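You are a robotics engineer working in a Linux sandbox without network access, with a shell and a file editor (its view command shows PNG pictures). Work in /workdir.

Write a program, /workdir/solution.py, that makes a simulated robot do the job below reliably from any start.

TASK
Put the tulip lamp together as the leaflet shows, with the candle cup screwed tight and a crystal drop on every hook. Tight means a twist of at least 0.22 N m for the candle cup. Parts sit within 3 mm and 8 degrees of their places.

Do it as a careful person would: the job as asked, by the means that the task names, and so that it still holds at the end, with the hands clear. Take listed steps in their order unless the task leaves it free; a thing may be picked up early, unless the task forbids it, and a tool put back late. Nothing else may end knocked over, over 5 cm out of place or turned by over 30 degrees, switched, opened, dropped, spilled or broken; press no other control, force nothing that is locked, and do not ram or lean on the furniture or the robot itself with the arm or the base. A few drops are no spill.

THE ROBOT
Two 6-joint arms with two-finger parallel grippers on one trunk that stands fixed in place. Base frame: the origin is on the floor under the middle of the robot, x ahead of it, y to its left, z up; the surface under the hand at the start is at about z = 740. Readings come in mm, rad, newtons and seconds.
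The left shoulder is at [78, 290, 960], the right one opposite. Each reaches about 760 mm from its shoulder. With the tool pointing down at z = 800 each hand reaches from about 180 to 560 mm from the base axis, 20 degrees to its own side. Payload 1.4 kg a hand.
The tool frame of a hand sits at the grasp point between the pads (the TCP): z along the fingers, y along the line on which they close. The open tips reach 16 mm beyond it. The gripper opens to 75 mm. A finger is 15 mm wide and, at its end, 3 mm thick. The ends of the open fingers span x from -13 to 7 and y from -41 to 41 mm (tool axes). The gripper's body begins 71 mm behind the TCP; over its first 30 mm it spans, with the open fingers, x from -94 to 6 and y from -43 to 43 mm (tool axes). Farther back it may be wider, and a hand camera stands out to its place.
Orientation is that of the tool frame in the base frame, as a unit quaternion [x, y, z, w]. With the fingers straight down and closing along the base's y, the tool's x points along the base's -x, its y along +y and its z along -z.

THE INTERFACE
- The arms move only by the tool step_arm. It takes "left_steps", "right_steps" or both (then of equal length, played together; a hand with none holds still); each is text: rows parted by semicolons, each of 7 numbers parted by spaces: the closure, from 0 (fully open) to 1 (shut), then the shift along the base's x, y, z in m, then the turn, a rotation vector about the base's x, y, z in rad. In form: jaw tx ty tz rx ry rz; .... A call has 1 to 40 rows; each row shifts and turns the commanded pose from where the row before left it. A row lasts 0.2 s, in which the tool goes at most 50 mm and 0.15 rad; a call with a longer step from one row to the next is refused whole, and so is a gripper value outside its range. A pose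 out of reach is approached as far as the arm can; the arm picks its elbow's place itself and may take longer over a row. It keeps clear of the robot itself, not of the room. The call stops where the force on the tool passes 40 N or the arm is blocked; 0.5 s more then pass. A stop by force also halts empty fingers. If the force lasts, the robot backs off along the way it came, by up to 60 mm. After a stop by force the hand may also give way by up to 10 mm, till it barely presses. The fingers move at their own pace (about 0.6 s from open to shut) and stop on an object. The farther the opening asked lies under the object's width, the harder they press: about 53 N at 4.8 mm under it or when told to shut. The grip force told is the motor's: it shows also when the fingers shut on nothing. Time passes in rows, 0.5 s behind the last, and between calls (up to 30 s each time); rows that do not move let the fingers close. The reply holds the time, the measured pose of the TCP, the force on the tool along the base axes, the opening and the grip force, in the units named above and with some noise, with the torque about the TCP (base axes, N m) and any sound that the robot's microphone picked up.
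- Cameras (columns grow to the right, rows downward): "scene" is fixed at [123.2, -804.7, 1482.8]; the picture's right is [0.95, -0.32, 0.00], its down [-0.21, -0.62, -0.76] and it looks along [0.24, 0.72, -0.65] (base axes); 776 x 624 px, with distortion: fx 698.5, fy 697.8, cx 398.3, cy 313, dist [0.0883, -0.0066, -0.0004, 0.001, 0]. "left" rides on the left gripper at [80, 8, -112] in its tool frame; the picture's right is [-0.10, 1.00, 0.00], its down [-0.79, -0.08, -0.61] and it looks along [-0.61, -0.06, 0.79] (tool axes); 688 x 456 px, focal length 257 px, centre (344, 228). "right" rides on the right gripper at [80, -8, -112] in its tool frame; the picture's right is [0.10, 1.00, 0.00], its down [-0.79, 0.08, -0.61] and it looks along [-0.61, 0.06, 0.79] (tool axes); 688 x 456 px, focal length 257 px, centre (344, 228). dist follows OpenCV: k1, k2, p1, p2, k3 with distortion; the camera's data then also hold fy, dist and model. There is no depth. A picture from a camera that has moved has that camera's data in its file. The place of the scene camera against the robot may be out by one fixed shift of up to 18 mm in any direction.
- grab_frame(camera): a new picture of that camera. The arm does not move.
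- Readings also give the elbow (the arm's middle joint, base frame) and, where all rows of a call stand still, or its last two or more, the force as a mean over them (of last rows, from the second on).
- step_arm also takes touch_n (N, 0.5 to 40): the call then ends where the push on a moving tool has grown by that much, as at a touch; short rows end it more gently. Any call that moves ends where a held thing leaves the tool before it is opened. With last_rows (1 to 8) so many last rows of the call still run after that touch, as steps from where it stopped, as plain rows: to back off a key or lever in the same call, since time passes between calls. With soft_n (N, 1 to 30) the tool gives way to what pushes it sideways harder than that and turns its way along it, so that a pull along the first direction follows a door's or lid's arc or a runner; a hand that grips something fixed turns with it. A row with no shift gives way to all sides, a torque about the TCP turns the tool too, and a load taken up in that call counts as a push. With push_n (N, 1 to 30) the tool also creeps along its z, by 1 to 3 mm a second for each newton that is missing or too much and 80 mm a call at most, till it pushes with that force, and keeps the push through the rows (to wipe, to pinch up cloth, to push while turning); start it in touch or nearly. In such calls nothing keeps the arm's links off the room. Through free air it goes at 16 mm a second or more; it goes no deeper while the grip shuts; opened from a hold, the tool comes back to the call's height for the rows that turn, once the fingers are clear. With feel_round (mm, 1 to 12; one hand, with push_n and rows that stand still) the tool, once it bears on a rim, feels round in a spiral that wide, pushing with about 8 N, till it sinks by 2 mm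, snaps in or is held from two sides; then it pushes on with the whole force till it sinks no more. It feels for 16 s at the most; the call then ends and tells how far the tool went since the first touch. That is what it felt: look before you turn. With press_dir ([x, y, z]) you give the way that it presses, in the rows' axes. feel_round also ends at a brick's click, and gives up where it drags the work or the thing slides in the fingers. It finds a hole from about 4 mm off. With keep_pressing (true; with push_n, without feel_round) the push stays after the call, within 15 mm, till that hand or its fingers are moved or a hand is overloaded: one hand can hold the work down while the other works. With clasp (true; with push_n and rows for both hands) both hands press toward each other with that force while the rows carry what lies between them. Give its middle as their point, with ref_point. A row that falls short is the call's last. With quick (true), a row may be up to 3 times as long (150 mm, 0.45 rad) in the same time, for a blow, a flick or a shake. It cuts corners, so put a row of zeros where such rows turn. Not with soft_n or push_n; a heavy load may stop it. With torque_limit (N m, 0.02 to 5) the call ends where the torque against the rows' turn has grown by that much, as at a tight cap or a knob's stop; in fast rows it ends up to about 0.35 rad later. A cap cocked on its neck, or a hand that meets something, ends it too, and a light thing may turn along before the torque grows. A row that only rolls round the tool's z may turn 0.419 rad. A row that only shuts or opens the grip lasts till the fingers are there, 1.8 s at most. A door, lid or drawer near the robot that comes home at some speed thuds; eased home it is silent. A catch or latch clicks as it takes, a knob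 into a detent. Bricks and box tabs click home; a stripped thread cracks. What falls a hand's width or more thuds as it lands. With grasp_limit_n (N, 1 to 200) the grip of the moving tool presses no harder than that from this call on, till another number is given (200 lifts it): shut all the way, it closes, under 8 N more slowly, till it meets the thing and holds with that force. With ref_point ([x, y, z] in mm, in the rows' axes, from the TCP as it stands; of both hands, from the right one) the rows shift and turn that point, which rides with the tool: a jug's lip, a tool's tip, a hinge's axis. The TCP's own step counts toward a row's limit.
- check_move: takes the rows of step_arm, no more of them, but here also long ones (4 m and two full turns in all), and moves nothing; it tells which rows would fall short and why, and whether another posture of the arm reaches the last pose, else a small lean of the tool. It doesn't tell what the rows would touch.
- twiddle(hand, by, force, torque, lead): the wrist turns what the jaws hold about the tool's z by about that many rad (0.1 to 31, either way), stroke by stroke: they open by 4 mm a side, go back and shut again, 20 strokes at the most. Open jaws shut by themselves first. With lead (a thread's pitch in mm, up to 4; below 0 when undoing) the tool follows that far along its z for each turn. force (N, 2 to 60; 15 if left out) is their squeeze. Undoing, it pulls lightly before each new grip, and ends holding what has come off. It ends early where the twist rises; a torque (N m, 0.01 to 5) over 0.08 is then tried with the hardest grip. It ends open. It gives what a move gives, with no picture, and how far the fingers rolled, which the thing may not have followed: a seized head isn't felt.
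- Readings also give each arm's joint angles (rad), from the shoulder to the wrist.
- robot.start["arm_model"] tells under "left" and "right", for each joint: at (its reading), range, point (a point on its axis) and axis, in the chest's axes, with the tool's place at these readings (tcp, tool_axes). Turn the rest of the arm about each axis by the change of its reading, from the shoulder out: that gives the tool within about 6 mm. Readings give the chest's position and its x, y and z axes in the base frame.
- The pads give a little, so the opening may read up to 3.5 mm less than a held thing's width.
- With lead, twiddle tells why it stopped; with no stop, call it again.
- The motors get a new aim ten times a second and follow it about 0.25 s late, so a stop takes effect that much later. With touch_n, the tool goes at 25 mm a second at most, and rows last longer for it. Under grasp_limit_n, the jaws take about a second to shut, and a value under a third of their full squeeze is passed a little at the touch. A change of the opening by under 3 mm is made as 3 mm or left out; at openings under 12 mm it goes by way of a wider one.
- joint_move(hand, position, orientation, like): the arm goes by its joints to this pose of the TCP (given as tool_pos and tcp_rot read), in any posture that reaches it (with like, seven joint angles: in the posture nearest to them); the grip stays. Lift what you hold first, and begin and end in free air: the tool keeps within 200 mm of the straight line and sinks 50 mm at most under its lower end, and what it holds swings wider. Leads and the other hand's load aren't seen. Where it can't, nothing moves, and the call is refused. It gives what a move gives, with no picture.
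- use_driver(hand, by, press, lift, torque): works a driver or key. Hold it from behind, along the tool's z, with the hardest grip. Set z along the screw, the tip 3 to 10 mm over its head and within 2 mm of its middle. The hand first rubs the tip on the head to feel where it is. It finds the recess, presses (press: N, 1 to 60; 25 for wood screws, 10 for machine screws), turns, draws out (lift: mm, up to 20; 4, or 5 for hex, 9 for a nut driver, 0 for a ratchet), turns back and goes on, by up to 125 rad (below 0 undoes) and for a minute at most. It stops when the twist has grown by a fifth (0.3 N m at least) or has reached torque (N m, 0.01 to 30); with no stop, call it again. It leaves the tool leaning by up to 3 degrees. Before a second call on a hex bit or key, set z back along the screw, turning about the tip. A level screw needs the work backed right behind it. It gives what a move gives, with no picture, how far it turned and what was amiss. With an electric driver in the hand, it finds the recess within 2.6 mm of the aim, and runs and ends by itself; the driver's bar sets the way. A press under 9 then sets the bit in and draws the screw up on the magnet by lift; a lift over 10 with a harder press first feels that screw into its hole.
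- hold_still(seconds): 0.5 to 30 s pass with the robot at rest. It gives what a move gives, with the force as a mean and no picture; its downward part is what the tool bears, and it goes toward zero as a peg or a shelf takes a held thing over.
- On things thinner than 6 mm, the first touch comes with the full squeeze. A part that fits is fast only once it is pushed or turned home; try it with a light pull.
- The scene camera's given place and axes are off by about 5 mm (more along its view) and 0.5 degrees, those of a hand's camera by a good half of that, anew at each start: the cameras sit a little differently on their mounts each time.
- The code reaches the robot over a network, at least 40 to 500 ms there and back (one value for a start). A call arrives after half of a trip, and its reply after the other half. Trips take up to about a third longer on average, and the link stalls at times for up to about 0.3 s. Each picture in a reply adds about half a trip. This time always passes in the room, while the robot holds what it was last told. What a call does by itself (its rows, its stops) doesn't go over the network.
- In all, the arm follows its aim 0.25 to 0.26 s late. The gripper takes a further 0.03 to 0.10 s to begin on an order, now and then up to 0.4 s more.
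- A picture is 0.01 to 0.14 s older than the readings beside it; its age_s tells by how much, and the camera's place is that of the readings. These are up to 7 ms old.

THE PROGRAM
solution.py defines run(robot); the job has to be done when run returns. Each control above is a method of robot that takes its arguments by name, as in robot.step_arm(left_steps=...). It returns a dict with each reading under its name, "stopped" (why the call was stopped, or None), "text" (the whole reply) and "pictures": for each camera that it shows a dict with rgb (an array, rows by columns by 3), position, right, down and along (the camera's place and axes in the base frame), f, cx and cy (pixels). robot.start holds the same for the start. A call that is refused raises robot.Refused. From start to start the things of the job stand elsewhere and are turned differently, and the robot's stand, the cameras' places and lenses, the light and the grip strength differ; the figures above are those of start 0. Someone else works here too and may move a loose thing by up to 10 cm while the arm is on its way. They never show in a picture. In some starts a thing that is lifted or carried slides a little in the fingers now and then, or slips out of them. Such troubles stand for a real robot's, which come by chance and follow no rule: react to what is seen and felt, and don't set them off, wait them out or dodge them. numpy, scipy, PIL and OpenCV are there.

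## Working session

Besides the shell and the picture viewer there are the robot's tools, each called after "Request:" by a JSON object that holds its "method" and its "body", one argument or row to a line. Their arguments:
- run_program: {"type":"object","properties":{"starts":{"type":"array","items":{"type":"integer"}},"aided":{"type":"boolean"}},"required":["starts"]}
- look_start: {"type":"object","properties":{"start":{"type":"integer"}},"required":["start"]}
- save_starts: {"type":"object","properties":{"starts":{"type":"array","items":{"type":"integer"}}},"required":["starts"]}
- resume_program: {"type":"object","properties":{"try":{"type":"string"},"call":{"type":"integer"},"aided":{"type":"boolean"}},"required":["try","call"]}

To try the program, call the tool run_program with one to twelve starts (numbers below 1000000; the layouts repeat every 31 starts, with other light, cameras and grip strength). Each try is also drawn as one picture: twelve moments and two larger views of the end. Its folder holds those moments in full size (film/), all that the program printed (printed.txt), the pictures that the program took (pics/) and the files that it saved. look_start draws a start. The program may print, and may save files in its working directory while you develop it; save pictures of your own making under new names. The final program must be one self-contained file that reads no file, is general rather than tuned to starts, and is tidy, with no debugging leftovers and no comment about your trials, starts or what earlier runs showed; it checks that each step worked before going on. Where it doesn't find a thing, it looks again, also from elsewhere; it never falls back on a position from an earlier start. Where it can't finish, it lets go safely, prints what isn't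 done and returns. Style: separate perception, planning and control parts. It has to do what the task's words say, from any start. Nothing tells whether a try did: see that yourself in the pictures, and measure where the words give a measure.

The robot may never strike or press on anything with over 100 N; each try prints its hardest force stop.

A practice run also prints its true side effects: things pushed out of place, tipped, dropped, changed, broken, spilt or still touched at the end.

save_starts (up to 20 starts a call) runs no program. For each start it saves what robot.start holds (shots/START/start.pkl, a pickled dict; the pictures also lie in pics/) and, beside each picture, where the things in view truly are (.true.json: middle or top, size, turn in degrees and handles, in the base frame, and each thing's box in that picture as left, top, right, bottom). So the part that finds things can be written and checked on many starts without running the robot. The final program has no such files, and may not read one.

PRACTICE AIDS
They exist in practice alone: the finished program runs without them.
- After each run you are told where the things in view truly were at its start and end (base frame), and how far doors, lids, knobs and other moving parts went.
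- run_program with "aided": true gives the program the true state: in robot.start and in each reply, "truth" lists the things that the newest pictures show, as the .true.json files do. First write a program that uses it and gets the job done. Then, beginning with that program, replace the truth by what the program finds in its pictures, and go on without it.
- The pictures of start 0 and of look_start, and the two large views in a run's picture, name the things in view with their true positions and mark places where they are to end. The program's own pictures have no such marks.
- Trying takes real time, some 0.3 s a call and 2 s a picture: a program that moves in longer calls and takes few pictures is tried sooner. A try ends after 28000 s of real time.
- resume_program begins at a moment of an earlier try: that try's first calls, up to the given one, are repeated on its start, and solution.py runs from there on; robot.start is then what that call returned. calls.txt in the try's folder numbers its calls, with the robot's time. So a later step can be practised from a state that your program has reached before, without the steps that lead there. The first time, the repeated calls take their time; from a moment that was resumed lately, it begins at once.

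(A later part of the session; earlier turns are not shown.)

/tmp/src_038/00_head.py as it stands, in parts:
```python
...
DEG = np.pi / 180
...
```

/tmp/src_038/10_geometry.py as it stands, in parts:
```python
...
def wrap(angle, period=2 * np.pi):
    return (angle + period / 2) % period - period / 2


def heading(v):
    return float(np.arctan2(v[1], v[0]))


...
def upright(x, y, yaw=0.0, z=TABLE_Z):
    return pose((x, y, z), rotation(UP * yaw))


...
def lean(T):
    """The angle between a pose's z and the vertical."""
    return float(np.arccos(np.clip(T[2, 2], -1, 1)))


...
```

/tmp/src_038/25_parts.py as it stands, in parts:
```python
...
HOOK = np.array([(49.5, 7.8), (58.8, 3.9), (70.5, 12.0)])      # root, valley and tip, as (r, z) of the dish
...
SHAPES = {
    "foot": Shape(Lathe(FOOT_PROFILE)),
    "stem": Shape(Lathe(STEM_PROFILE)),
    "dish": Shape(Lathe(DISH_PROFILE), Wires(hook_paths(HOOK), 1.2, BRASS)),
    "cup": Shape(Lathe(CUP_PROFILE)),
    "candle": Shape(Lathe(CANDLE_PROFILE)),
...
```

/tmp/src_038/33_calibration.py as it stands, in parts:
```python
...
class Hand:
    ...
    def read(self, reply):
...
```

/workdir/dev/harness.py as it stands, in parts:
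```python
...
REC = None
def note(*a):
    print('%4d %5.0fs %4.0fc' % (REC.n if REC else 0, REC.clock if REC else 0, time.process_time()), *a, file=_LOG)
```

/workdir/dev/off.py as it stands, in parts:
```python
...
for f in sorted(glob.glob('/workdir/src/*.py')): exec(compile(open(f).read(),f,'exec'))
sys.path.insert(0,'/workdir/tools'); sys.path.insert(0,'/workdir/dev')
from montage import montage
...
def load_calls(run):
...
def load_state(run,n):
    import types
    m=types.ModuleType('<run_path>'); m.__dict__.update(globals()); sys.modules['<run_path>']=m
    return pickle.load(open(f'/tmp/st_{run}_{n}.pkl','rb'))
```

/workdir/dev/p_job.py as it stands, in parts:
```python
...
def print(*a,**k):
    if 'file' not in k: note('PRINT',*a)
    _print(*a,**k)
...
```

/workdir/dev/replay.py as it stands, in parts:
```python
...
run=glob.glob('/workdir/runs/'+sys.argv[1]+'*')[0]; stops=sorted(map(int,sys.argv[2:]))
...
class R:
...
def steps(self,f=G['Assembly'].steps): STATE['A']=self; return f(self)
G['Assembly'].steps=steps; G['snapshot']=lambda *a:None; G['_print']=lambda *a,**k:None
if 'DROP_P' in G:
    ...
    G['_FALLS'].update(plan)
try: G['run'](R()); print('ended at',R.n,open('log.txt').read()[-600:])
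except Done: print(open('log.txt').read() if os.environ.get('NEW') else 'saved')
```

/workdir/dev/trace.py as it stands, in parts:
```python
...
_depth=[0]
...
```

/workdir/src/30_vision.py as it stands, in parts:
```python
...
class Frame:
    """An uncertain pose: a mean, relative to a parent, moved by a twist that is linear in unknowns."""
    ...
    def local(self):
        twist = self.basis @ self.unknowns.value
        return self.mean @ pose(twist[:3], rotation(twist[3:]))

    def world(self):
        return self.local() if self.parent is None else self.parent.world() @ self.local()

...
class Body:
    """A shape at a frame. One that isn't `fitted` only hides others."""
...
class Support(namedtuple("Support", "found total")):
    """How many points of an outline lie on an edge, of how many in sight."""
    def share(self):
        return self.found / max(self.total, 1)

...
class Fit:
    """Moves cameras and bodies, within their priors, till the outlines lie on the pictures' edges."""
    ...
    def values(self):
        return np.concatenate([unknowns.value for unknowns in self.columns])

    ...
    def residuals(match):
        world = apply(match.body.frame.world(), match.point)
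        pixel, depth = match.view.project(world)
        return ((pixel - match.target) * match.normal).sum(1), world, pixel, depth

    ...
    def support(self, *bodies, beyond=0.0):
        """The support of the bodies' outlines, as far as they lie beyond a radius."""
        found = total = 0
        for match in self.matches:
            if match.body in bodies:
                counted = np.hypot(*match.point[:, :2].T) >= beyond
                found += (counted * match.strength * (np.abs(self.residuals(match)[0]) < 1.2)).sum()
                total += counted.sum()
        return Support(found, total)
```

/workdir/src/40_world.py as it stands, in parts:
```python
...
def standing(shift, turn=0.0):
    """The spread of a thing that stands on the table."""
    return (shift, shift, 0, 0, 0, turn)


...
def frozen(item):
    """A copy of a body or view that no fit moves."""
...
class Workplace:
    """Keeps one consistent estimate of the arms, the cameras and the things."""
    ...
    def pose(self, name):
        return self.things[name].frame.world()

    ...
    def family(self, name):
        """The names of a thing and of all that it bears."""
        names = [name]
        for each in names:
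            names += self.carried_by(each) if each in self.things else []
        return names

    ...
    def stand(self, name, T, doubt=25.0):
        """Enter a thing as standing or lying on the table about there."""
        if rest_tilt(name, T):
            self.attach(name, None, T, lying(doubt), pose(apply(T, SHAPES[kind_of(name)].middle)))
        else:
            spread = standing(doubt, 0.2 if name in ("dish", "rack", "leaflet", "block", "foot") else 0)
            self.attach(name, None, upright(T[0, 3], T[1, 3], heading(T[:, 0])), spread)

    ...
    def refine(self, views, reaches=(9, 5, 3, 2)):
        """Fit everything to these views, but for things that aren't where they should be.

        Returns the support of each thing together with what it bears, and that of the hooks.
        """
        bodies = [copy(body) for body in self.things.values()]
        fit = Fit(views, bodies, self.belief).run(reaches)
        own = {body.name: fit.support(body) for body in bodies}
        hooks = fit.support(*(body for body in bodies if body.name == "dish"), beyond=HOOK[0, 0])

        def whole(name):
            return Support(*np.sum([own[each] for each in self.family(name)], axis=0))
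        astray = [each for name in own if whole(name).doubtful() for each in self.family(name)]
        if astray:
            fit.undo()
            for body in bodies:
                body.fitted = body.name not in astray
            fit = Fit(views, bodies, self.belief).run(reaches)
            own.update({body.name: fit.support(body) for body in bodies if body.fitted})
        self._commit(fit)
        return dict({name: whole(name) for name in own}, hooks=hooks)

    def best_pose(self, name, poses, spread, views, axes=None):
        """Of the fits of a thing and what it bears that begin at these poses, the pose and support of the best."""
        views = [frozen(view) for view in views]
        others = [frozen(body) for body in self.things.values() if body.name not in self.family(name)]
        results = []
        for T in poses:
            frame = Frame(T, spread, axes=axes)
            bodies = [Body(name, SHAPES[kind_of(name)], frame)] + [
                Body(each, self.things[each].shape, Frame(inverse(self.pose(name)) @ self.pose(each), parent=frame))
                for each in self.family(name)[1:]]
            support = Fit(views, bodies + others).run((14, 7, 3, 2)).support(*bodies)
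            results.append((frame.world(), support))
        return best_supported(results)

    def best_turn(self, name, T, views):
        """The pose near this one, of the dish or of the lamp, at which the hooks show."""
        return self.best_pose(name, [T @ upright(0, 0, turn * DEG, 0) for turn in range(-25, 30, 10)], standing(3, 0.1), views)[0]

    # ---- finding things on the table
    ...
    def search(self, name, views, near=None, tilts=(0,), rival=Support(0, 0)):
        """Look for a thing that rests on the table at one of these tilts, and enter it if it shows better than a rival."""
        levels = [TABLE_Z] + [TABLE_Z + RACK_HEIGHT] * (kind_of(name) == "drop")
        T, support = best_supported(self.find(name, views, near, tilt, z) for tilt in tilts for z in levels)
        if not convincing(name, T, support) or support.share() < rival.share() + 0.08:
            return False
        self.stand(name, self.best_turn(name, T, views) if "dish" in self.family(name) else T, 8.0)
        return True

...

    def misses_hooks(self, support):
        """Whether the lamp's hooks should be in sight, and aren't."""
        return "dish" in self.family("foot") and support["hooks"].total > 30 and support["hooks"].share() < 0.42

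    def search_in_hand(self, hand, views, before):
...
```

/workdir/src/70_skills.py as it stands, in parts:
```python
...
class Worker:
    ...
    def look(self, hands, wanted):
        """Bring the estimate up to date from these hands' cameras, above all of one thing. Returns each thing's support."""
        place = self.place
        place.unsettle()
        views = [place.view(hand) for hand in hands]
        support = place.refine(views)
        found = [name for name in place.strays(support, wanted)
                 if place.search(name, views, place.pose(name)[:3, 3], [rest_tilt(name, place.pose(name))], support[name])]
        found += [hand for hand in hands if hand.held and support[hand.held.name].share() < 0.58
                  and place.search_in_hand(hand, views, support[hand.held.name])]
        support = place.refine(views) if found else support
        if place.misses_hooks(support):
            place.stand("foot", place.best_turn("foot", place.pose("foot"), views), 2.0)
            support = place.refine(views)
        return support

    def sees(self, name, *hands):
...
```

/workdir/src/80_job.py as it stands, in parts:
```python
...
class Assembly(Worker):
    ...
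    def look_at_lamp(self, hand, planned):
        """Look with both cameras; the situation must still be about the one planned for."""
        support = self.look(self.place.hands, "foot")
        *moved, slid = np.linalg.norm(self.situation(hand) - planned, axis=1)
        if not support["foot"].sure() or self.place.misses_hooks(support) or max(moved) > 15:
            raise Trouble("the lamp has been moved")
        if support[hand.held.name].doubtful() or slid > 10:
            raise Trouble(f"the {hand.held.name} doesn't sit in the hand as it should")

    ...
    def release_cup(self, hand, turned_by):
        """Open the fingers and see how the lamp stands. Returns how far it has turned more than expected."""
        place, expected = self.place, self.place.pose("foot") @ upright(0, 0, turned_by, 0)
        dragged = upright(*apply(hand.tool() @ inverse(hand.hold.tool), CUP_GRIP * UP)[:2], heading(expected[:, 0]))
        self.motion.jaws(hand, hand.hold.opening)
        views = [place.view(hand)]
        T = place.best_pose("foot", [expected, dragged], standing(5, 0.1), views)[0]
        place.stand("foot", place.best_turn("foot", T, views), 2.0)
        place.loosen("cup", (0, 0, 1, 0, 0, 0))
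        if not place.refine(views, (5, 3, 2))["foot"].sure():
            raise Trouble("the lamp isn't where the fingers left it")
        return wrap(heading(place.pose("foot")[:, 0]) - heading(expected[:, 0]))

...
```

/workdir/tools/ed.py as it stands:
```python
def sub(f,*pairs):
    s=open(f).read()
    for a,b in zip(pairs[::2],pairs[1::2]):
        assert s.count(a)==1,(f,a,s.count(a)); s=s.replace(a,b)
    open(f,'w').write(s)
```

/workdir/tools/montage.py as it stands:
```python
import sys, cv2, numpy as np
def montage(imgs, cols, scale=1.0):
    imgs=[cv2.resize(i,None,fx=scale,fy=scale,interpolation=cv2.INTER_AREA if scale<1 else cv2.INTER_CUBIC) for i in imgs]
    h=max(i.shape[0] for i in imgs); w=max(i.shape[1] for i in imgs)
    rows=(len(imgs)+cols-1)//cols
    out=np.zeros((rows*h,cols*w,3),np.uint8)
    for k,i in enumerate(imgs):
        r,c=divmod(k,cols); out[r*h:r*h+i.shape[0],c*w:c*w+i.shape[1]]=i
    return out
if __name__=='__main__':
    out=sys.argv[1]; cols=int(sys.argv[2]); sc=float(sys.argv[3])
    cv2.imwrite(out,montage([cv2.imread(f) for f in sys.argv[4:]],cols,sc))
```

```bash
cd /workdir && sed -i "s/G\['_print'\]=lambda \*a,\*\*k:None/G['_print']=lambda *a,**k:print(*a,**k) if 'file' in k else None/; s/open('log.txt').read()\[-600:\]/open('log.txt').read()[-20000:]/" dev/replay.py && (time NEW=1 python3 dev/replay.py 039_start3 293) 2>&1 | grep -v follow | tail -60 | cut -c1-220; grep -n "^ *2[6-9][0-9] " runs/039_start3/log.txt | grep -v follow | cut -c1-200 | head -60
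```

```text
ended at 284  275     0s    9c hang drop 4
 275     0s    9c  make_handy drop 4
 275     0s   27c  turn_lamp 0.00
 275     0s   27c  pick_up drop 4
 275     0s   30c   approach drop 4 Pick(right,tilt55,az0) [..1]
 276   589s   30c    jaws R (30,) -> 29.6
 278   595s   32c    look R fo:54/346 ra:71/908 dr4:81/159 dr5:78/151 ho:44/41 | cup[  0.5   1.2 139.7] lean0.2 TRUE c[0. 0.] z140.0 t0 ft0
 280   598s   33c    look R fo:51/350 ra:69/974 dr4:73/181 dr5:79/166 dr6:72/153 ho:47/38 | cup[  0.5   1.2 139.9] lean0.2 TRUE c[0. 0.] z140.0 t0 ft0
 281   600s   33c    trim R 0.98
 282   602s   33c   jaws R (0, 25) -> 14.4
 283   604s   33c Traceback (most recent call last):
  File "solution.py", line 2892, in run
    if not A.persist(step,name): print('Not done:',words); break
           ~~~~~~~~~^^^^^^^^^^^
  File "solution.py", line 2726, in persist
    step()
    ~~~~^^
  File "solution.py", line 2798, in g
    try: r=f(self,*a,**k)
           ~^^^^^^^^^^^^^
  File "solution.py", line 2668, in hang
    hand = self.pick_up(planner.onto_hook(name, map(place.hook, place.free_hooks())))
  File "solution.py", line 2798, in g
    try: r=f(self,*a,**k)
           ~^^^^^^^^^^^^^
  File "solution.py", line 2376, in pick_up
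    self.lift(pick.hand)
    ~~~~~~~~~^^^^^^^^^^^
  File "solution.py", line 2413, in lift
    if not self.sees(name, hand):
           ~~~~~~~~~^^^^^^^^^^^^
  File "solution.py", line 2326, in sees
    return self.look(hands or self.place.hands, name)[name].sure()
           ~~~~~~~~~^^^^^^^^^^^^^^^^^^^^^^^^^^^^^^^^^
  File "solution.py", line 2798, in g
    try: r=f(self,*a,**k)
           ~^^^^^^^^^^^^^
  File "solution.py", line 2312, in look
    views = [place.view(hand) for hand in hands]
             ~~~~~~~~~~^^^^^^
  File "/workdir/dev/replay.py", line 24, in view
    v=f(self,*a,**k); VIEWS.append(v); del VIEWS[:-12]
  File "solution.py", line 2860, in _view
    v=f(self,*a,**k); v.call=REC.n; return v
  File "solution.py", line 1318, in view
    picture = picture or self.robot.grab_frame(camera=camera)["pictures"][camera]
                         ~~~~~~~~~~~~~~~~~~~~~^^^^^^^^^^^^^^^
  File "solution.py", line 2767, in call
    reply = getattr(s.robot, name)(**args); s.n += 1; s.keep(name, args, reply)
  File "/workdir/dev/replay.py", line 16, in call
    R.n+=1; assert C[R.n][0]==name,(R.n,name,C[R.n][0]); return o['with_rgb'](run,0,C[R.n][1])
                   ^^^^^^^^^^^^^^^
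AssertionError: (284, 'grab_frame', 'step_arm')



real	0m32.284s
user	0m32.950s
sys	0m0.071s
334: 261   524s  118c  jaws R (0,) -> 53.4
336: 262   532s  118c  twist 0.22
337: 262   532s  118c  release_cup R 0.00
338: 263   534s  118c   jaws R (75,) -> 74.9
340: 265   541s  119c  tighten R 7.81 5.06 0.07
341: 266   543s  119c   jaws R (0,) -> 53.4
343: 268   546s  119c   twist 0.26
345: 269   548s  119c   twist 0.34
347: 270   550s  119c   twist 0.5
349: 271   553s  119c   twist 0.62
350: 272   554s  119c   release_cup R 0.00
351: 273   555s  119c    jaws R (75,) -> 74.9
353: 275   558s  128c hang drop 4
354: 275   558s  128c  make_handy drop 4
355: 275   558s  146c  turn_lamp 0.00
356: 275   558s  146c  pick_up drop 4
357: 275   558s  149c   approach drop 4 Pick(right,tilt55,az0) [..1]
358: 276   589s  149c    jaws R (30,) -> 29.6
360: 278   595s  150c    look R fo:51/344 ra:71/911 dr4:81/159 dr5:80/154 | cup[  0.2   1.3 139.4] lean0.2 TRUE c[0. 0.] z140.0 t0 ft0
362: 280   598s  151c    look R fo:45/354 ra:69/974 dr4:73/181 dr5:80/166 dr6:71/153 | cup[  0.2   1.3 139.7] lean0.2 TRUE c[0. 0.] z140.0 t0 ft0
364: 281   600s  151c    trim R 0.95
365: 282   602s  151c   jaws R (0, 25) -> 14.4
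367: 283   604s  151c LETTING FALL drop 4 [ 415.1 -301.   773.9]
369: 287   608s  151c    search_in_hand INHAND drop 4 True 0.34
370: 287   608s  152c   look R fo:49/386 ra:70/824 dr4:75/182 dr5:77/181 dr6:69/154 | drop 4 eye r267.9 side78.3 z-60.1 lean2.4 c[ -18.7 -267.2] z5.5 TRUE c[ -23. -270.] z6.0 t0 ft0
372: 289   612s  152c   look R fo:53/393 ra:74/721 dr4:76/273 dr5:80/179 dr6:69/153 | drop 4 eye r268.4 side77.7 z-28.9 lean1.3 c[ -20.9 -268. ] z36.7 TRUE c[ -24. -270.] z37.0 t0 ft0
374: 290   617s  152c  watch R arr Way0.0
376: 293   622s  154c  look LR fo:48/932 sh:35/164 di:44/316 ra:68/271 le:72/187 dr4:81/386 | drop 4 eye r95.9 side0.7 z11.7 lean0.6 c[-94.2 -15.7] z74.9 TRUE c[-94. -16.] z76.0 t1 ft0
378: 296   625s  154c  look LR fo:54/908 sh:38/164 di:45/322 ra:65/262 le:77/208 dr4:82/379 | drop 4 eye r78.5 side-1.3 z12.4 lean0.8 c[-77.5 -12.1] z75.6 TRUE c[-77. -12.] z77.0 t1 ft0
379: 297   627s  154c   nudge [5.2 4.1] [ 0.4 -0.3  0.6  5.   4.4  0.3]
380: 297   627s  154c  trim R 0.08
```

```bash
cd /workdir && grep -n "def load_state" -A22 dev/off.py; ls /tmp/st_* ; ls -d runs/039*; grep -n "HOOK" src/25_parts.py
```

```text
82:def load_state(run,n):
83-    import types
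84-    m=types.ModuleType('<run_path>'); m.__dict__.update(globals()); sys.modules['<run_path>']=m
85-    return pickle.load(open(f'/tmp/st_{run}_{n}.pkl','rb'))
/tmp/st_038_start10_266.pkl
/tmp/st_038_start10_271.pkl
/tmp/st_038_start2_321.pkl
/tmp/st_038_start2_326.pkl
/tmp/st_038_start2_346.pkl
/tmp/st_038_start2_357.pkl
/tmp/st_038_start3_224.pkl
/tmp/st_038_start3_358.pkl
/tmp/st_038_start4_72.pkl
/tmp/st_039_start3_264.pkl
/tmp/st_039_start3_274.pkl
/tmp/st_039_start3_293.pkl
runs/039_start11
runs/039_start15
runs/039_start3
runs/039_start4
runs/039_start6
runs/039_start9
18:HOOK = np.array([(49.5, 7.8), (58.8, 3.9), (70.5, 12.0)])      # root, valley and tip, as (r, z) of the dish
40:    "dish": Shape(Lathe(DISH_PROFILE), Wires(hook_paths(HOOK), 1.2, BRASS)),
```

```bash
cd /workdir && cat > dev/rp_hooks.py <<'P'
def _hs(self,views,*a,f=Workplace.refine,**k):
    r=f(self,views,*a,**k)
    if 'dish' in self.things and 'dish' in self.family('foot'):
        out=[]
        for turn in (0,12,30):
            fr=Frame(self.pose('dish')@upright(0,0,turn*DEG,0),(0.5,0.5,0.5,0,0,0.03))
            b=Body('dish',SHAPES['dish'],fr); V=[frozen(v) for v in views]
            fit=Fit(V,[b]+[frozen(x) for x in self.things.values() if x.name!='dish']).run((9,5,3,2))
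            F=T=0
            for m in fit.matches:
                c=np.hypot(*m.point[:,:2].T)>=52; F+=(c*m.strength*(np.abs(fit.residuals(m)[0])<1.2)).sum(); T+=c.sum()
            out.append('%3d/%3d'%(100*F/max(T,1),T))
        sys.stdout.write('%d %d views %s\n'%(REC.n,len(views),' '.join(out))); sys.stdout.flush()
    return r
Workplace.refine=_hs
P
python3 - <<'P'
import sys; sys.path.insert(0,'/workdir/tools')
from ed import sub
sub('/workdir/dev/replay.py',"try: G['run'](R())","if os.environ.get('PATCH'): exec(open('/workdir/'+os.environ['PATCH']).read(),G)\ntry: G['run'](R())")
P
ls runs/039_start11/snap* runs/039_start9/snap* runs/039_start4/snap* | tr '\n' ' '
```

```text
runs/039_start11/snap_s10_391.pkl runs/039_start11/snap_s11_430.pkl runs/039_start11/snap_s12_470.pkl runs/039_start11/snap_s13_657.pkl runs/039_start11/snap_s1_23.pkl runs/039_start11/snap_s2_40.pkl runs/039_start11/snap_s3_100.pkl runs/039_start11/snap_s4_129.pkl runs/039_start11/snap_s5_186.pkl runs/039_start11/snap_s6_236.pkl runs/039_start11/snap_s7_268.pkl runs/039_start11/snap_s8_313.pkl runs/039_start11/snap_s9_353.pkl runs/039_start4/snap_s10_393.pkl runs/039_start4/snap_s11_423.pkl runs/039_start4/snap_s12_451.pkl runs/039_start4/snap_s13_497.pkl runs/039_start4/snap_s1_23.pkl runs/039_start4/snap_s2_40.pkl runs/039_start4/snap_s3_99.pkl runs/039_start4/snap_s4_161.pkl runs/039_start4/snap_s5_201.pkl runs/039_start4/snap_s6_251.pkl runs/039_start4/snap_s7_282.pkl runs/039_start4/snap_s8_314.pkl runs/039_start4/snap_s9_352.pkl runs/039_start9/snap_s10_572.pkl runs/039_start9/snap_s11_599.pkl runs/039_start9/snap_s12_637.pkl runs/039_start9/snap_s13_824.pkl runs/039_start9/snap_s1_23.pkl runs/039_start9/snap_s2_40.pkl runs/039_start9/snap_s3_99.pkl runs/039_start9/snap_s4_133.pkl runs/039_start9/snap_s5_216.pkl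 runs/039_start9/snap_s6_275.pkl runs/039_start9/snap_s7_465.pkl runs/039_start9/snap_s8_505.pkl runs/039_start9/snap_s9_532.pkl 
```

```bash
cd /workdir && (PATCH=dev/rp_hooks.py timeout 500 python3 dev/replay.py 039_start4 162 330 > /tmp/h4.txt 2>&1 &) ; PATCH=dev/rp_hooks.py timeout 500 python3 dev/replay.py 039_start11 130 320 > /tmp/h11.txt 2>&1; sleep 20; paste /tmp/h4.txt /tmp/h11.txt | cut -c1-120
```

```text
164 1 views   0/  0   0/  0   0/  0	132 1 views   0/  0   0/  0   0/  0
166 1 views   0/  0   0/  0   0/  0	134 1 views   0/  0   0/  0   0/  0
170 1 views   0/  0   0/  0   0/  0	150 3 views  70/ 63  70/ 63   0/ 62
175 2 views  57/129   6/128   1/127	150 3 views  70/ 63  70/ 63   0/ 62
178 2 views  58/128  13/129   2/109	155 3 views  74/ 84  71/ 84   6/ 95
183 2 views  56/128   8/128   2/111	155 3 views  75/ 84  72/ 84   6/ 95
186 2 views  60/128   8/128   3/117	158 1 views   0/  0   0/  0   0/  0
194 2 views  50/132   9/121   5/117	160 1 views   0/  0   0/  0   0/  0
201 2 views  56/120  13/120   4/109	164 1 views   0/  0   0/  0   0/  0
205 1 views  79/ 66   2/ 71   0/ 71	169 2 views  75/124   8/123   4/108
207 1 views  75/ 69   3/ 80   0/ 72	172 2 views  73/129   6/132   4/116
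213 1 views  66/ 72   3/ 83   2/ 54	177 2 views  69/131   5/133   4/117
213 1 views  66/ 72   3/ 82   2/ 54	180 2 views  75/117   6/120   4/120
218 1 views  73/ 72   0/ 80   3/ 54	186 2 views  76/121  10/118   4/123
218 1 views  70/ 72   2/ 80   3/ 54	190 1 views  90/ 66   2/ 65   5/ 57
223 1 views  71/ 72   0/ 81   3/ 55	192 1 views  88/ 81   3/ 72   0/ 79
223 1 views  72/ 72   0/ 81   3/ 55	197 1 views  77/ 83   3/ 53  10/ 68
228 1 views  87/ 72   0/ 79   2/ 54	197 1 views  81/ 83   3/ 53   4/ 68
228 1 views  87/ 73   0/ 79   3/ 54	203 1 views  88/ 78   4/ 70   7/ 56
233 1 views  75/ 73   0/ 79   1/ 54	203 1 views  84/ 78   3/ 68   7/ 56
233 1 views  74/ 73   0/ 80   1/ 54	209 1 views  80/ 77   5/ 85   9/ 57
238 1 views  73/ 74   0/ 78   2/ 54	209 1 views  84/ 77   4/ 85   7/ 56
238 1 views  70/ 74   0/ 78   2/ 54	215 1 views  83/ 73   9/ 87   2/ 54
243 1 views   3/ 80   1/ 75  77/ 81	215 1 views  83/ 73   9/ 87   2/ 54
243 1 views  77/ 81   2/ 54   3/ 80	221 1 views  73/ 73   4/ 80   3/ 55
250 1 views  94/ 77   1/ 70   0/ 72	221 1 views  73/ 73   4/ 81   4/ 55
250 1 views  94/ 77   1/ 70   0/ 72	227 1 views   8/ 73   4/ 81  82/ 55
254 1 views  40/ 22  31/ 22   4/ 28	227 1 views  79/ 55  10/ 64   4/ 76
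256 1 views  32/ 22  24/ 27   4/ 33	235 1 views  79/ 74   3/ 86  18/ 54
263 1 views  27/ 35  14/ 24   5/ 32	235 1 views  81/ 74   3/ 86  18/ 54
263 1 views  59/ 32  15/ 24   6/ 32	239 1 views  91/  8  47/ 13  14/ 16
265 1 views  23/ 41  24/ 39   8/ 37	241 1 views  88/  5   0/  4   0/  0
269 2 views  29/ 77  22/ 86   5/ 93	248 1 views   0/  0   0/  0   0/  0
272 2 views  24/ 78  27/ 85   5/ 95	248 1 views   0/  0   0/  0   0/  0
276 2 views  29/ 77  18/ 80   6/ 95	250 1 views   0/  0   0/  0   0/  0
282 2 views  19/ 81  20/ 87   4/ 96	255 2 views  79/100  24/ 90  31/ 81
285 1 views  45/ 38  12/ 41  18/ 40	258 2 views  82/103  23/ 93  25/ 87
287 1 views  16/ 34   6/ 33   9/ 47	262 2 views  84/106  27/ 96  33/ 89
296 1 views  25/ 42  28/ 42  10/ 47	268 2 views  82/111  23/109  25/ 93
296 1 views  24/ 42  28/ 42  11/ 47	272 1 views  94/ 78  16/ 78   0/ 67
298 1 views  23/ 50  24/ 47  27/ 40	274 1 views  92/ 93   0/ 81   0/ 61
302 2 views  33/ 93  31/ 93   6/ 92	279 1 views  93/ 89   0/ 64   2/ 59
305 2 views  31/ 92  32/ 91   9/ 96	279 1 views  93/ 89   0/ 64   2/ 59
308 2 views  35/ 92  35/ 90   4/ 95	283 1 views  83/ 27  13/ 26   4/ 24
314 2 views  23/ 89  24/ 89   4/ 96	285 1 views  89/ 33  42/ 27   4/ 22
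318 1 views  77/ 84   5/ 84   0/ 76	292 1 views  89/ 19  35/ 22  12/ 22
320 1 views  86/ 94   2/ 95   0/ 66	292 1 views  89/ 19  35/ 22  12/ 22
326 1 views  86/ 84   1/ 93   0/ 71	294 1 views  80/ 14  36/ 22   3/ 22
326 1 views  86/ 84   1/ 92   0/ 70	299 2 views  82/ 99  26/ 90  31/ 82
saved	302 2 views  83/102  23/ 93  30/ 86
	307 2 views  89/105  21/ 96  36/ 89
	313 2 views  65/111  30/109  32/ 82
	317 1 views  95/ 78   4/ 78   0/ 67
	319 1 views  91/ 93   0/ 95   0/ 63
	saved
```

```bash
cd /workdir && python3 dev/ov.py 039_start4 5 2 268,dish,55 269,dish,55 268,dish,55,raw 269,dish,55,raw && tools/ev 039_start4 251 40 | cut -c1-230
```

```text
 251 hang drop 3
 251  make_handy drop 3
 251  turn_lamp 0.00
 251  pick_up drop 3
 251   approach drop 3 Pick(right,tilt41,az0) [..1]
 254     search candle False 
 254    look R fo:45/352 ra:64/923 cu:20/22 ca:19/36 dr2:77/151 dr3:67/153
 256     search candle False 
 256    look R fo:44/367 ra:64/976 cu:26/26 ca:20/37 dr2:77/173 dr3:62/181
 259 LETTING FALL drop 3 [ 385.9 -224.4  777.5]
 263    search candle False 
 263    search_in_hand INHAND drop 3 True 0.33
 263   look R fo:42/443 ra:66/843 cu:20/34 ca:17/37 dr2:74/171 dr3:71/176 | drop 3 eye r163.1 side52.9 z-57.5 lean1.7 c[ -61.7 -150.1] z5.5 TRUE c[ -64. -150.] z6.0 t1 ft0
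 265   look R fo:48/529 di:53/157 ra:68/693 dr2:76/157 dr3:71/240 | drop 3 eye r164.1 side52.5 z-26.8 lean0.2 c[ -64.  -150.9] z36.7 TRUE c[ -66. -150.] z37.0 t0 ft0
 266  watch R arr Way0.0
 269  look LR fo:52/720 di:40/269 ra:68/838 le:57/215 dr2:76/157 dr3:69/358 | drop 3 eye r90.6 side-0.4 z11.2 lean0.2 c[-89.3  17.8] z74.6 TRUE c[-89.  19.] z75.0 t0 ft0
 272  look LR fo:52/759 di:40/292 ra:69/812 le:58/217 dr2:77/157 dr3:71/360 | drop 3 eye r79.9 side-2.5 z12.1 lean0.3 c[-78.1  17.9] z75.6 TRUE c[-78.  19.] z77.0 t1 ft0
 276  look LR fo:54/795 di:42/280 ra:64/654 le:56/222 dr3:78/348 dr6:59/156 
 277  let_go R dish [..6]
 282  look LR fo:60/1304 di:60/716 ra:68/729 le:58/222 cu:66/206 dr3:72/372 
 282 hang drop 2
 282  make_handy drop 2
 282  turn_lamp 0.00
 282  pick_up drop 2
 282   approach drop 2 Pick(right,tilt48,az0) [..1]
 285    look R fo:52/522 di:56/228 ra:62/782 ca:30/25 dr1:80/152 dr2:67/153 
 287    look R fo:45/530 di:49/253 ra:61/823 ca:25/34 dr1:73/173 dr2:62/182 
 292 LETTING FALL drop 2 [ 390.5 -292.6  775.7]
 296    search candle False 
 296    search_in_hand INHAND drop 2 True 0.35
 296   look R fo:50/573 di:55/262 ra:64/705 ca:23/35 dr1:79/172 dr2:72/176 | drop 2 eye r227.6 side101.3 z-58.3 lean4.8 c[ -56.9 -218.9] z5.5 TRUE c[ -59. -219.] z5.0 t4 ft0
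 298   look R fo:52/608 di:56/273 ra:74/593 ca:27/35 dr1:73/161 dr2:72/245 | drop 2 eye r227.4 side101.9 z-28.9 lean2.1 c[ -57.3 -219.1] z34.8 TRUE c[ -59. -219.] z35.0 t3 ft0
 299  watch R arr Way0.0
 302  look LR fo:61/1021 di:61/616 ra:77/469 le:57/193 dr2:74/366 dr3:79/309 dr6:76/157 | drop 2 eye r93.0 side1.1 z9.9 lean0.0 c[-59.9 -70.8] z73.6 TRUE c[-60. -70.] z74.0 t1 ft0
 305  look LR fo:61/1099 di:61/656 ra:73/452 le:58/193 dr2:72/368 dr3:79/324 | drop 2 eye r77.6 side-0.2 z12.4 lean0.3 c[-50.5 -58.5] z76.1 TRUE c[-51. -58.] z77.0 t0 ft0
 308  look LR fo:63/1138 sh:36/151 di:60/666 ra:74/402 le:56/190 dr2:76/367 dr3:77/340 
 309  let_go R dish [..6]
 314  look LR fo:64/1593 di:62/1062 ra:74/385 le:56/190 cu:75/189 dr2:72/362 dr3:75/326 
 314 hang drop 1
 314  make_handy drop 1
```

View /workdir/view/m.png

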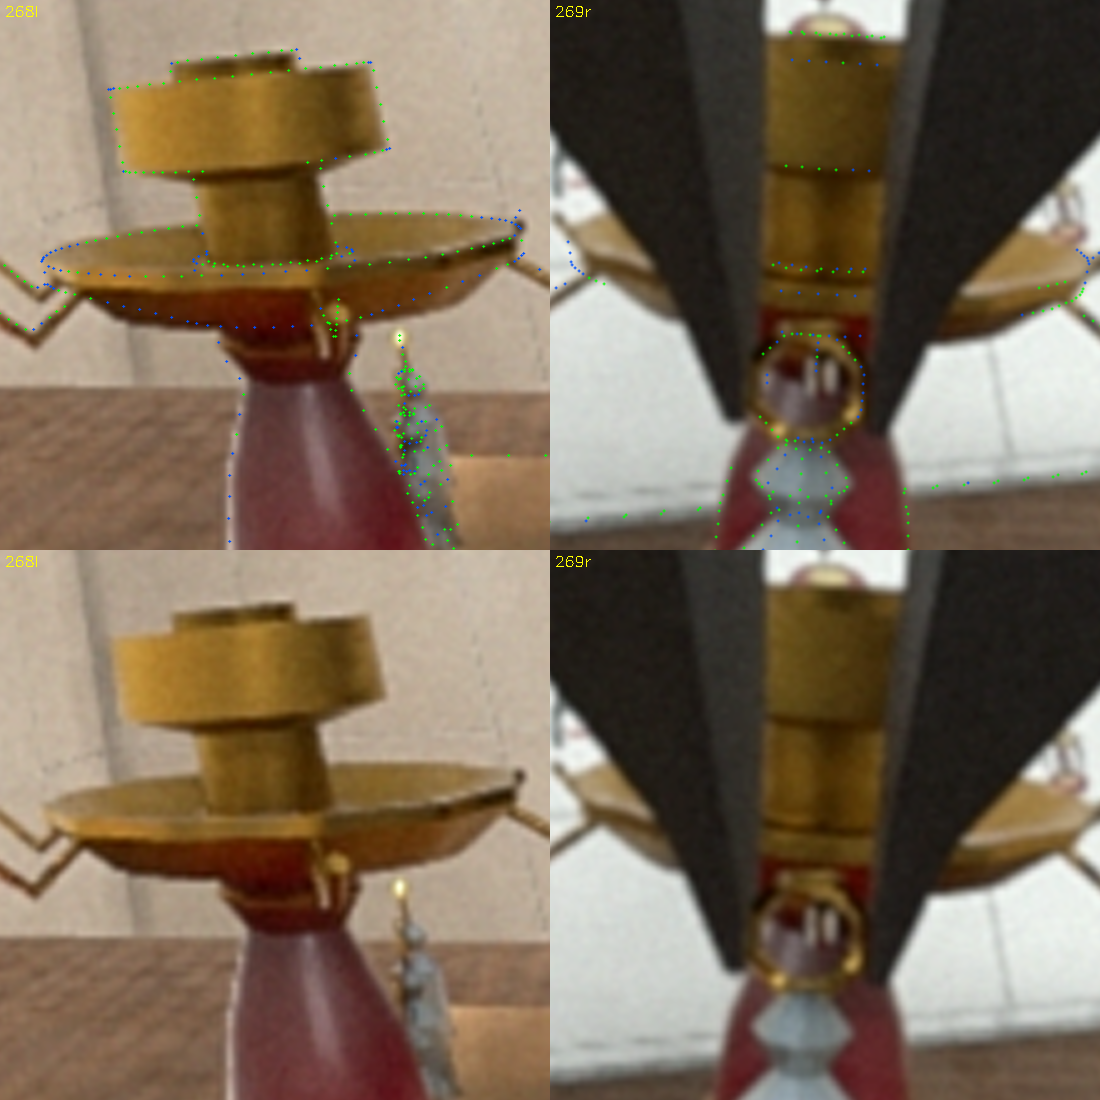

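```bash
cd /workdir && cat > dev/rp_hooks2.py <<'P'
def _hs(self,views,*a,f=Workplace.refine,**k):
    r=f(self,views,*a,**k)
    t=REC.truth or []; t=t.get('things',t) if isinstance(t,dict) else t
    D=[x for x in t if x['name']=='drip dish']
    if 'dish' in self.things and 'dish' in self.family('foot'):
        T=self.pose('dish'); L=self.things['dish'].frame.local()
        sys.stdout.write('%d %d views est %.1f z %.1f lean %.1f local %s %s\n'%(REC.n,len(views),heading(T[:,0])/DEG%60,T[2,3],lean(T)/DEG,L[:3,3],{k:v for k,v in D[0].items() if k in('turn','turn_deg','yaw','foot_top_z','tilt')} if D else '')); sys.stdout.flush()
    return r
Workplace.refine=_hs
P
PATCH=dev/rp_hooks2.py timeout 500 python3 dev/replay.py 039_start4 252 269 302 330 2>&1 | cut -c1-200; python3 - <<'P'
exec(open('/workdir/dev/off.py').read())
C=load_calls('runs/039_start4')
for n,name,a,r in C:
    if n==269:
        t=r['truth']; t=t.get('things',t) if isinstance(t,dict) else t
        print([x for x in t if x['name']=='drip dish'])
P
```

```text
254 1 views est 49.1 z 869.3 lean 0.1 local [ -0.   -0.5 129.3] {'yaw': 109.0, 'tilt': 0, 'foot_top_z': [870.0, 884.0]}
256 1 views est 49.1 z 869.4 lean 0.1 local [ -0.   -0.5 129.4] {'yaw': 109.0, 'tilt': 0, 'foot_top_z': [870.0, 884.0]}
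263 1 views est 49.0 z 869.6 lean 0.0 local [ -0.   -0.5 129.6] {'yaw': 109.0, 'tilt': 0, 'foot_top_z': [870.0, 884.0]}
263 1 views est 48.9 z 869.7 lean 0.0 local [  0.   -0.5 129.7] {'yaw': 109.0, 'tilt': 0, 'foot_top_z': [870.0, 884.0]}
265 1 views est 48.8 z 870.0 lean 0.1 local [  0.   -0.4 130. ] {'yaw': 109.0, 'tilt': 0, 'foot_top_z': [870.0, 884.0]}
269 2 views est 49.3 z 870.1 lean 0.1 local [  0.   -0.4 130.1] {'yaw': 109.0, 'tilt': 0, 'foot_top_z': [870.0, 884.0]}
272 2 views est 49.3 z 870.2 lean 0.1 local [  0.   -0.5 130.2] {'yaw': 109.0, 'tilt': 0, 'foot_top_z': [870.0, 884.0]}
276 2 views est 49.6 z 870.2 lean 0.1 local [  0.   -0.5 130.2] {'yaw': 109.0, 'tilt': 0, 'foot_top_z': [870.0, 884.0]}
282 2 views est 49.6 z 870.3 lean 0.1 local [ -0.   -0.4 130.3] {'yaw': 109.0, 'tilt': 0, 'foot_top_z': [870.0, 884.0]}
285 1 views est 49.9 z 870.3 lean 0.1 local [ -0.   -0.5 130.3] {'yaw': 109.0, 'tilt': 0, 'foot_top_z': [870.0, 884.0]}
287 1 views est 49.7 z 870.4 lean 0.1 local [ -0.   -0.5 130.4] {'yaw': 109.0, 'tilt': 0, 'foot_top_z': [870.0, 884.0]}
296 1 views est 49.6 z 870.4 lean 0.1 local [  0.   -0.5 130.4] {'yaw': 109.0, 'tilt': 0, 'foot_top_z': [870.0, 884.0]}
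296 1 views est 49.5 z 870.4 lean 0.1 local [  0.   -0.5 130.4] {'yaw': 109.0, 'tilt': 0, 'foot_top_z': [870.0, 884.0]}
298 1 views est 49.5 z 870.5 lean 0.1 local [  0.   -0.5 130.5] {'yaw': 109.0, 'tilt': 0, 'foot_top_z': [870.0, 884.0]}
302 2 views est 49.4 z 870.5 lean 0.1 local [  0.   -0.5 130.5] {'yaw': 109.0, 'tilt': 0, 'foot_top_z': [870.0, 884.0]}
305 2 views est 49.6 z 870.5 lean 0.1 local [  0.   -0.6 130.5] {'yaw': 109.0, 'tilt': 0, 'foot_top_z': [870.0, 884.0]}
308 2 views est 49.5 z 870.4 lean 0.1 local [  0.   -0.6 130.4] {'yaw': 109.0, 'tilt': 0, 'foot_top_z': [870.0, 884.0]}
314 2 views est 49.2 z 870.4 lean 0.1 local [  0.1  -0.6 130.4] {'yaw': 109.0, 'tilt': 0, 'foot_top_z': [870.0, 884.0]}
318 1 views est 49.2 z 870.3 lean 0.1 local [  0.1  -0.5 130.3] {'yaw': 109.0, 'tilt': 0, 'foot_top_z': [870.0, 884.0]}
320 1 views est 49.2 z 870.1 lean 0.1 local [  0.   -0.5 130.1] {'yaw': 109.0, 'tilt': 0, 'foot_top_z': [870.0, 884.0]}
326 1 views est 59.4 z 870.1 lean 0.1 local [  0.   -0.5 130.1] {'yaw': 59.0, 'tilt': 0, 'foot_top_z': [870.0, 884.0]}
326 1 views est 59.4 z 870.1 lean 0.1 local [  0.1  -0.5 130.1] {'yaw': 59.0, 'tilt': 0, 'foot_top_z': [870.0, 884.0]}
saved
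[{'name': 'drip dish', 'centre': [449.0, -74.0, 877.0], 'size': [142.0, 125.0, 14.0], 'yaw': 109.0, 'tilt': 0, 'foot_top_z': [870.0, 884.0]}]
```

```bash
cd /workdir && python3 - <<'P'
import sys; sys.path.insert(0,'tools')
from ed import sub
sub('src/30_vision.py','''        return Support(found, total)
''','''        return Support(found, total)

    def hook_support(self):
        return self.support(*(body for body in self.bodies if body.name == "dish"), beyond=HOOK[0, 0] + 2)
''')
sub('src/40_world.py','''        own = {body.name: fit.support(body) for body in bodies}
        hooks = fit.support(*(body for body in bodies if body.name == "dish"), beyond=HOOK[0, 0])
''','''        own, hooks = {body.name: fit.support(body) for body in bodies}, fit.hook_support()
''','''views, axes=None):
        """Of the fits''','''views, axes=None, by_hooks=False):
        """Of the fits''','''            support = Fit(views, bodies + others).run((14, 7, 3, 2)).support(*bodies)
            results.append((frame.world(), support))
''','''            fit = Fit(views, bodies + others).run((14, 7, 3, 2))
            results.append((frame.world(), fit.hook_support() if by_hooks else fit.support(*bodies)))
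''','''        """The pose near this one, of the dish or of the lamp, at which the hooks show."""
        return self.best_pose(name, [T @ upright(0, 0, turn * DEG, 0) for turn in range(-25, 30, 10)], standing(3, 0.1), views)[0]
''','''        """The pose near this one, of the dish or of the lamp, at which the hooks show best, and their support."""
        poses = [T @ upright(0, 0, turn * DEG, 0) for turn in range(-25, 30, 10)]
        return self.best_pose(name, poses, standing(3, 0.1), views, by_hooks=True)
''','''self.best_turn(name, T, views) if "dish"''','''self.best_turn(name, T, views)[0] if "dish"''',
'''    def misses_hooks(self, support):
        """Whether the lamp's hooks should be in sight, and aren't."""
        return "dish" in self.family("foot") and support["hooks"].total > 30 and support["hooks"].share() < 0.42
''','''    def search_turn(self, views, before):
        """If the lamp's hooks show badly, look for a turn at which they do far better, and enter it."""
        if "dish" not in self.family("foot") or before.total < 50 or before.share() > 0.45:
            return False
        T, support = self.best_turn("foot", self.pose("foot"), views)
        if support.found < 25 or support.share() < before.share() + 0.3:
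            return False
        self.stand("foot", T, 2.0)
        return True
''')
sub('src/70_skills.py','''        if place.misses_hooks(support):
            place.stand("foot", place.best_turn("foot", place.pose("foot"), views), 2.0)
            support = place.refine(views)
        return support
''','''        return place.refine(views) if place.search_turn(views, support["hooks"]) else support
''')
sub('src/80_job.py',''' or self.place.misses_hooks(support) or max''',''' or max''','''place.best_turn("foot", T, views), 2.0)''','''place.best_turn("foot", T, views)[0], 2.0)''')
P
cat >> dev/trace.py <<'P'
def _st(self,views,before,f=Workplace.search_turn):
    h=heading(self.pose('foot')[:,0]) if 'foot' in self.things else 0; r=f(self,views,before)
    if r: note(' '*_depth[0]+'RETURNED LAMP by %.0f'%(wrap(heading(self.pose('foot')[:,0])-h)/DEG))
    return r
Workplace.search_turn=_st
P
./mk.sh
cat > /tmp/t1.py <<'P'
exec(open('/workdir/dev/off.py').read())
import time
for n,k in ((264,1),(274,1),(293,2)):
    A,V=load_state('039_start3',n); W=A.place; V=V[-k:]
    s=W.refine(V); t=time.time()
    print(n,s['hooks'],s['foot'],heading(W.pose('dish')[:,0])/DEG%60,W.pose('foot')[:2,3],W.search_turn(V,s['hooks']),time.time()-t)
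    s=W.refine(V); print('  ->',s['hooks'],s['foot'],heading(W.pose('dish')[:,0])/DEG%60,W.pose('foot')[:2,3])
for n in (269,302):
    A,V=load_state('039_start4',n); W=A.place; V=V[-2:]
    s=W.refine(V); print(n,s['hooks'],W.best_turn('foot',W.pose('foot'),V)[1],W.search_turn(V,s['hooks']))
for n,name,a,r in load_calls('runs/039_start3'):
    if n in(264,274,293):
        t=r['truth']; t=t.get('things',t) if isinstance(t,dict) else t
        print(n,[(x['centre'],x['yaw']%60) for x in t if x['name']=='drip dish'])
P
python3 /tmp/t1.py
```

```text
2909 solution.py
264 Support(found=np.float32(4.943743), total=np.int64(65)) Support(found=np.float64(152.29849576950073), total=np.float64(795.0)) 41.79063200138464 [433.35 -49.64] True 0.6043658256530762
  -> Support(found=np.float32(74.589165), total=np.int64(87)) Support(found=np.float64(515.6698741912842), total=np.float64(787.0)) 5.126795527022466 [430.99 -37.83]
274 Support(found=np.float32(4.4697695), total=np.int64(80)) Support(found=np.float64(93.9521541595459), total=np.float64(748.0)) 15.81597926133793 [433.35 -49.64] False 0.5736658573150635
  -> Support(found=np.float32(4.830167), total=np.int64(80)) Support(found=np.float64(86.63824272155762), total=np.float64(754.0)) 15.819325461995973 [433.35 -49.64]
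293 Support(found=np.float32(22.612694), total=np.int64(107)) Support(found=np.float64(450.2369918823242), total=np.float64(932.0)) 9.135904881527026 [436.54 -31.18] False 1.0184895992279053
  -> Support(found=np.float32(17.354935), total=np.int64(108)) Support(found=np.float64(451.9235153198242), total=np.float64(930.0)) 9.601993677351501 [436.64 -31.07]
269 Support(found=np.float32(25.00314), total=np.int64(80)) Support(found=np.float32(27.143055), total=np.int64(80)) False
302 Support(found=np.float32(31.151096), total=np.int64(96)) Support(found=np.float32(31.415394), total=np.int64(96)) False
264 [([441.0, -34.0, 877.0], 5.0)]
274 [([449.0, -26.0, 877.0], 51.0)]
293 [([449.0, -26.0, 877.0], 51.0)]
```

```bash
cd /workdir && cat > /tmp/t1.py <<'P'
exec(open('/workdir/dev/off.py').read())
A,V=load_state('039_start3',293); W=A.place; V=V[-2:]
s=W.refine(V); print(s['hooks'], W.things['dish'].frame.local()[:3,3], lean(W.pose('dish'))/DEG)
for t in range(-25,30,5):
    T,sp=W.best_pose('foot',[W.pose('foot')@upright(0,0,t*DEG,0)],standing(3,0.1),V,by_hooks=True)
    print(t,round((heading(T[:,0])-heading(W.pose('foot')[:,0])+heading(W.pose('dish')[:,0]))/DEG%60,1),T[:2,3].round(1),round(sp.share(),2),sp.total)
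P
python3 /tmp/t1.py; python3 dev/ov.py 039_start3 4 2 292,dish,70 293,dish,70
```

```text
Support(found=np.float32(22.612694), total=np.int64(107)) [  0.29   0.07 129.82] 0.548169492066543
-25 52.1 [436.7 -30.9] 0.32 83
-20 52.1 [436.7 -30.9] 0.31 83
-15 52.2 [436.7 -31. ] 0.32 83
-10 54.6 [436.6 -31. ] 0.36 84
-5 56.0 [436.7 -31. ] 0.39 84
0 9.0 [436.7 -31.1] 0.23 105
5 11.2 [436.7 -31. ] 0.19 107
10 14.2 [436.6 -30.9] 0.16 95
15 26.8 [436.7 -31. ] 0.14 95
20 32.4 [436.7 -31.1] 0.16 93
25 42.2 [436.7 -31.1] 0.22 91
```

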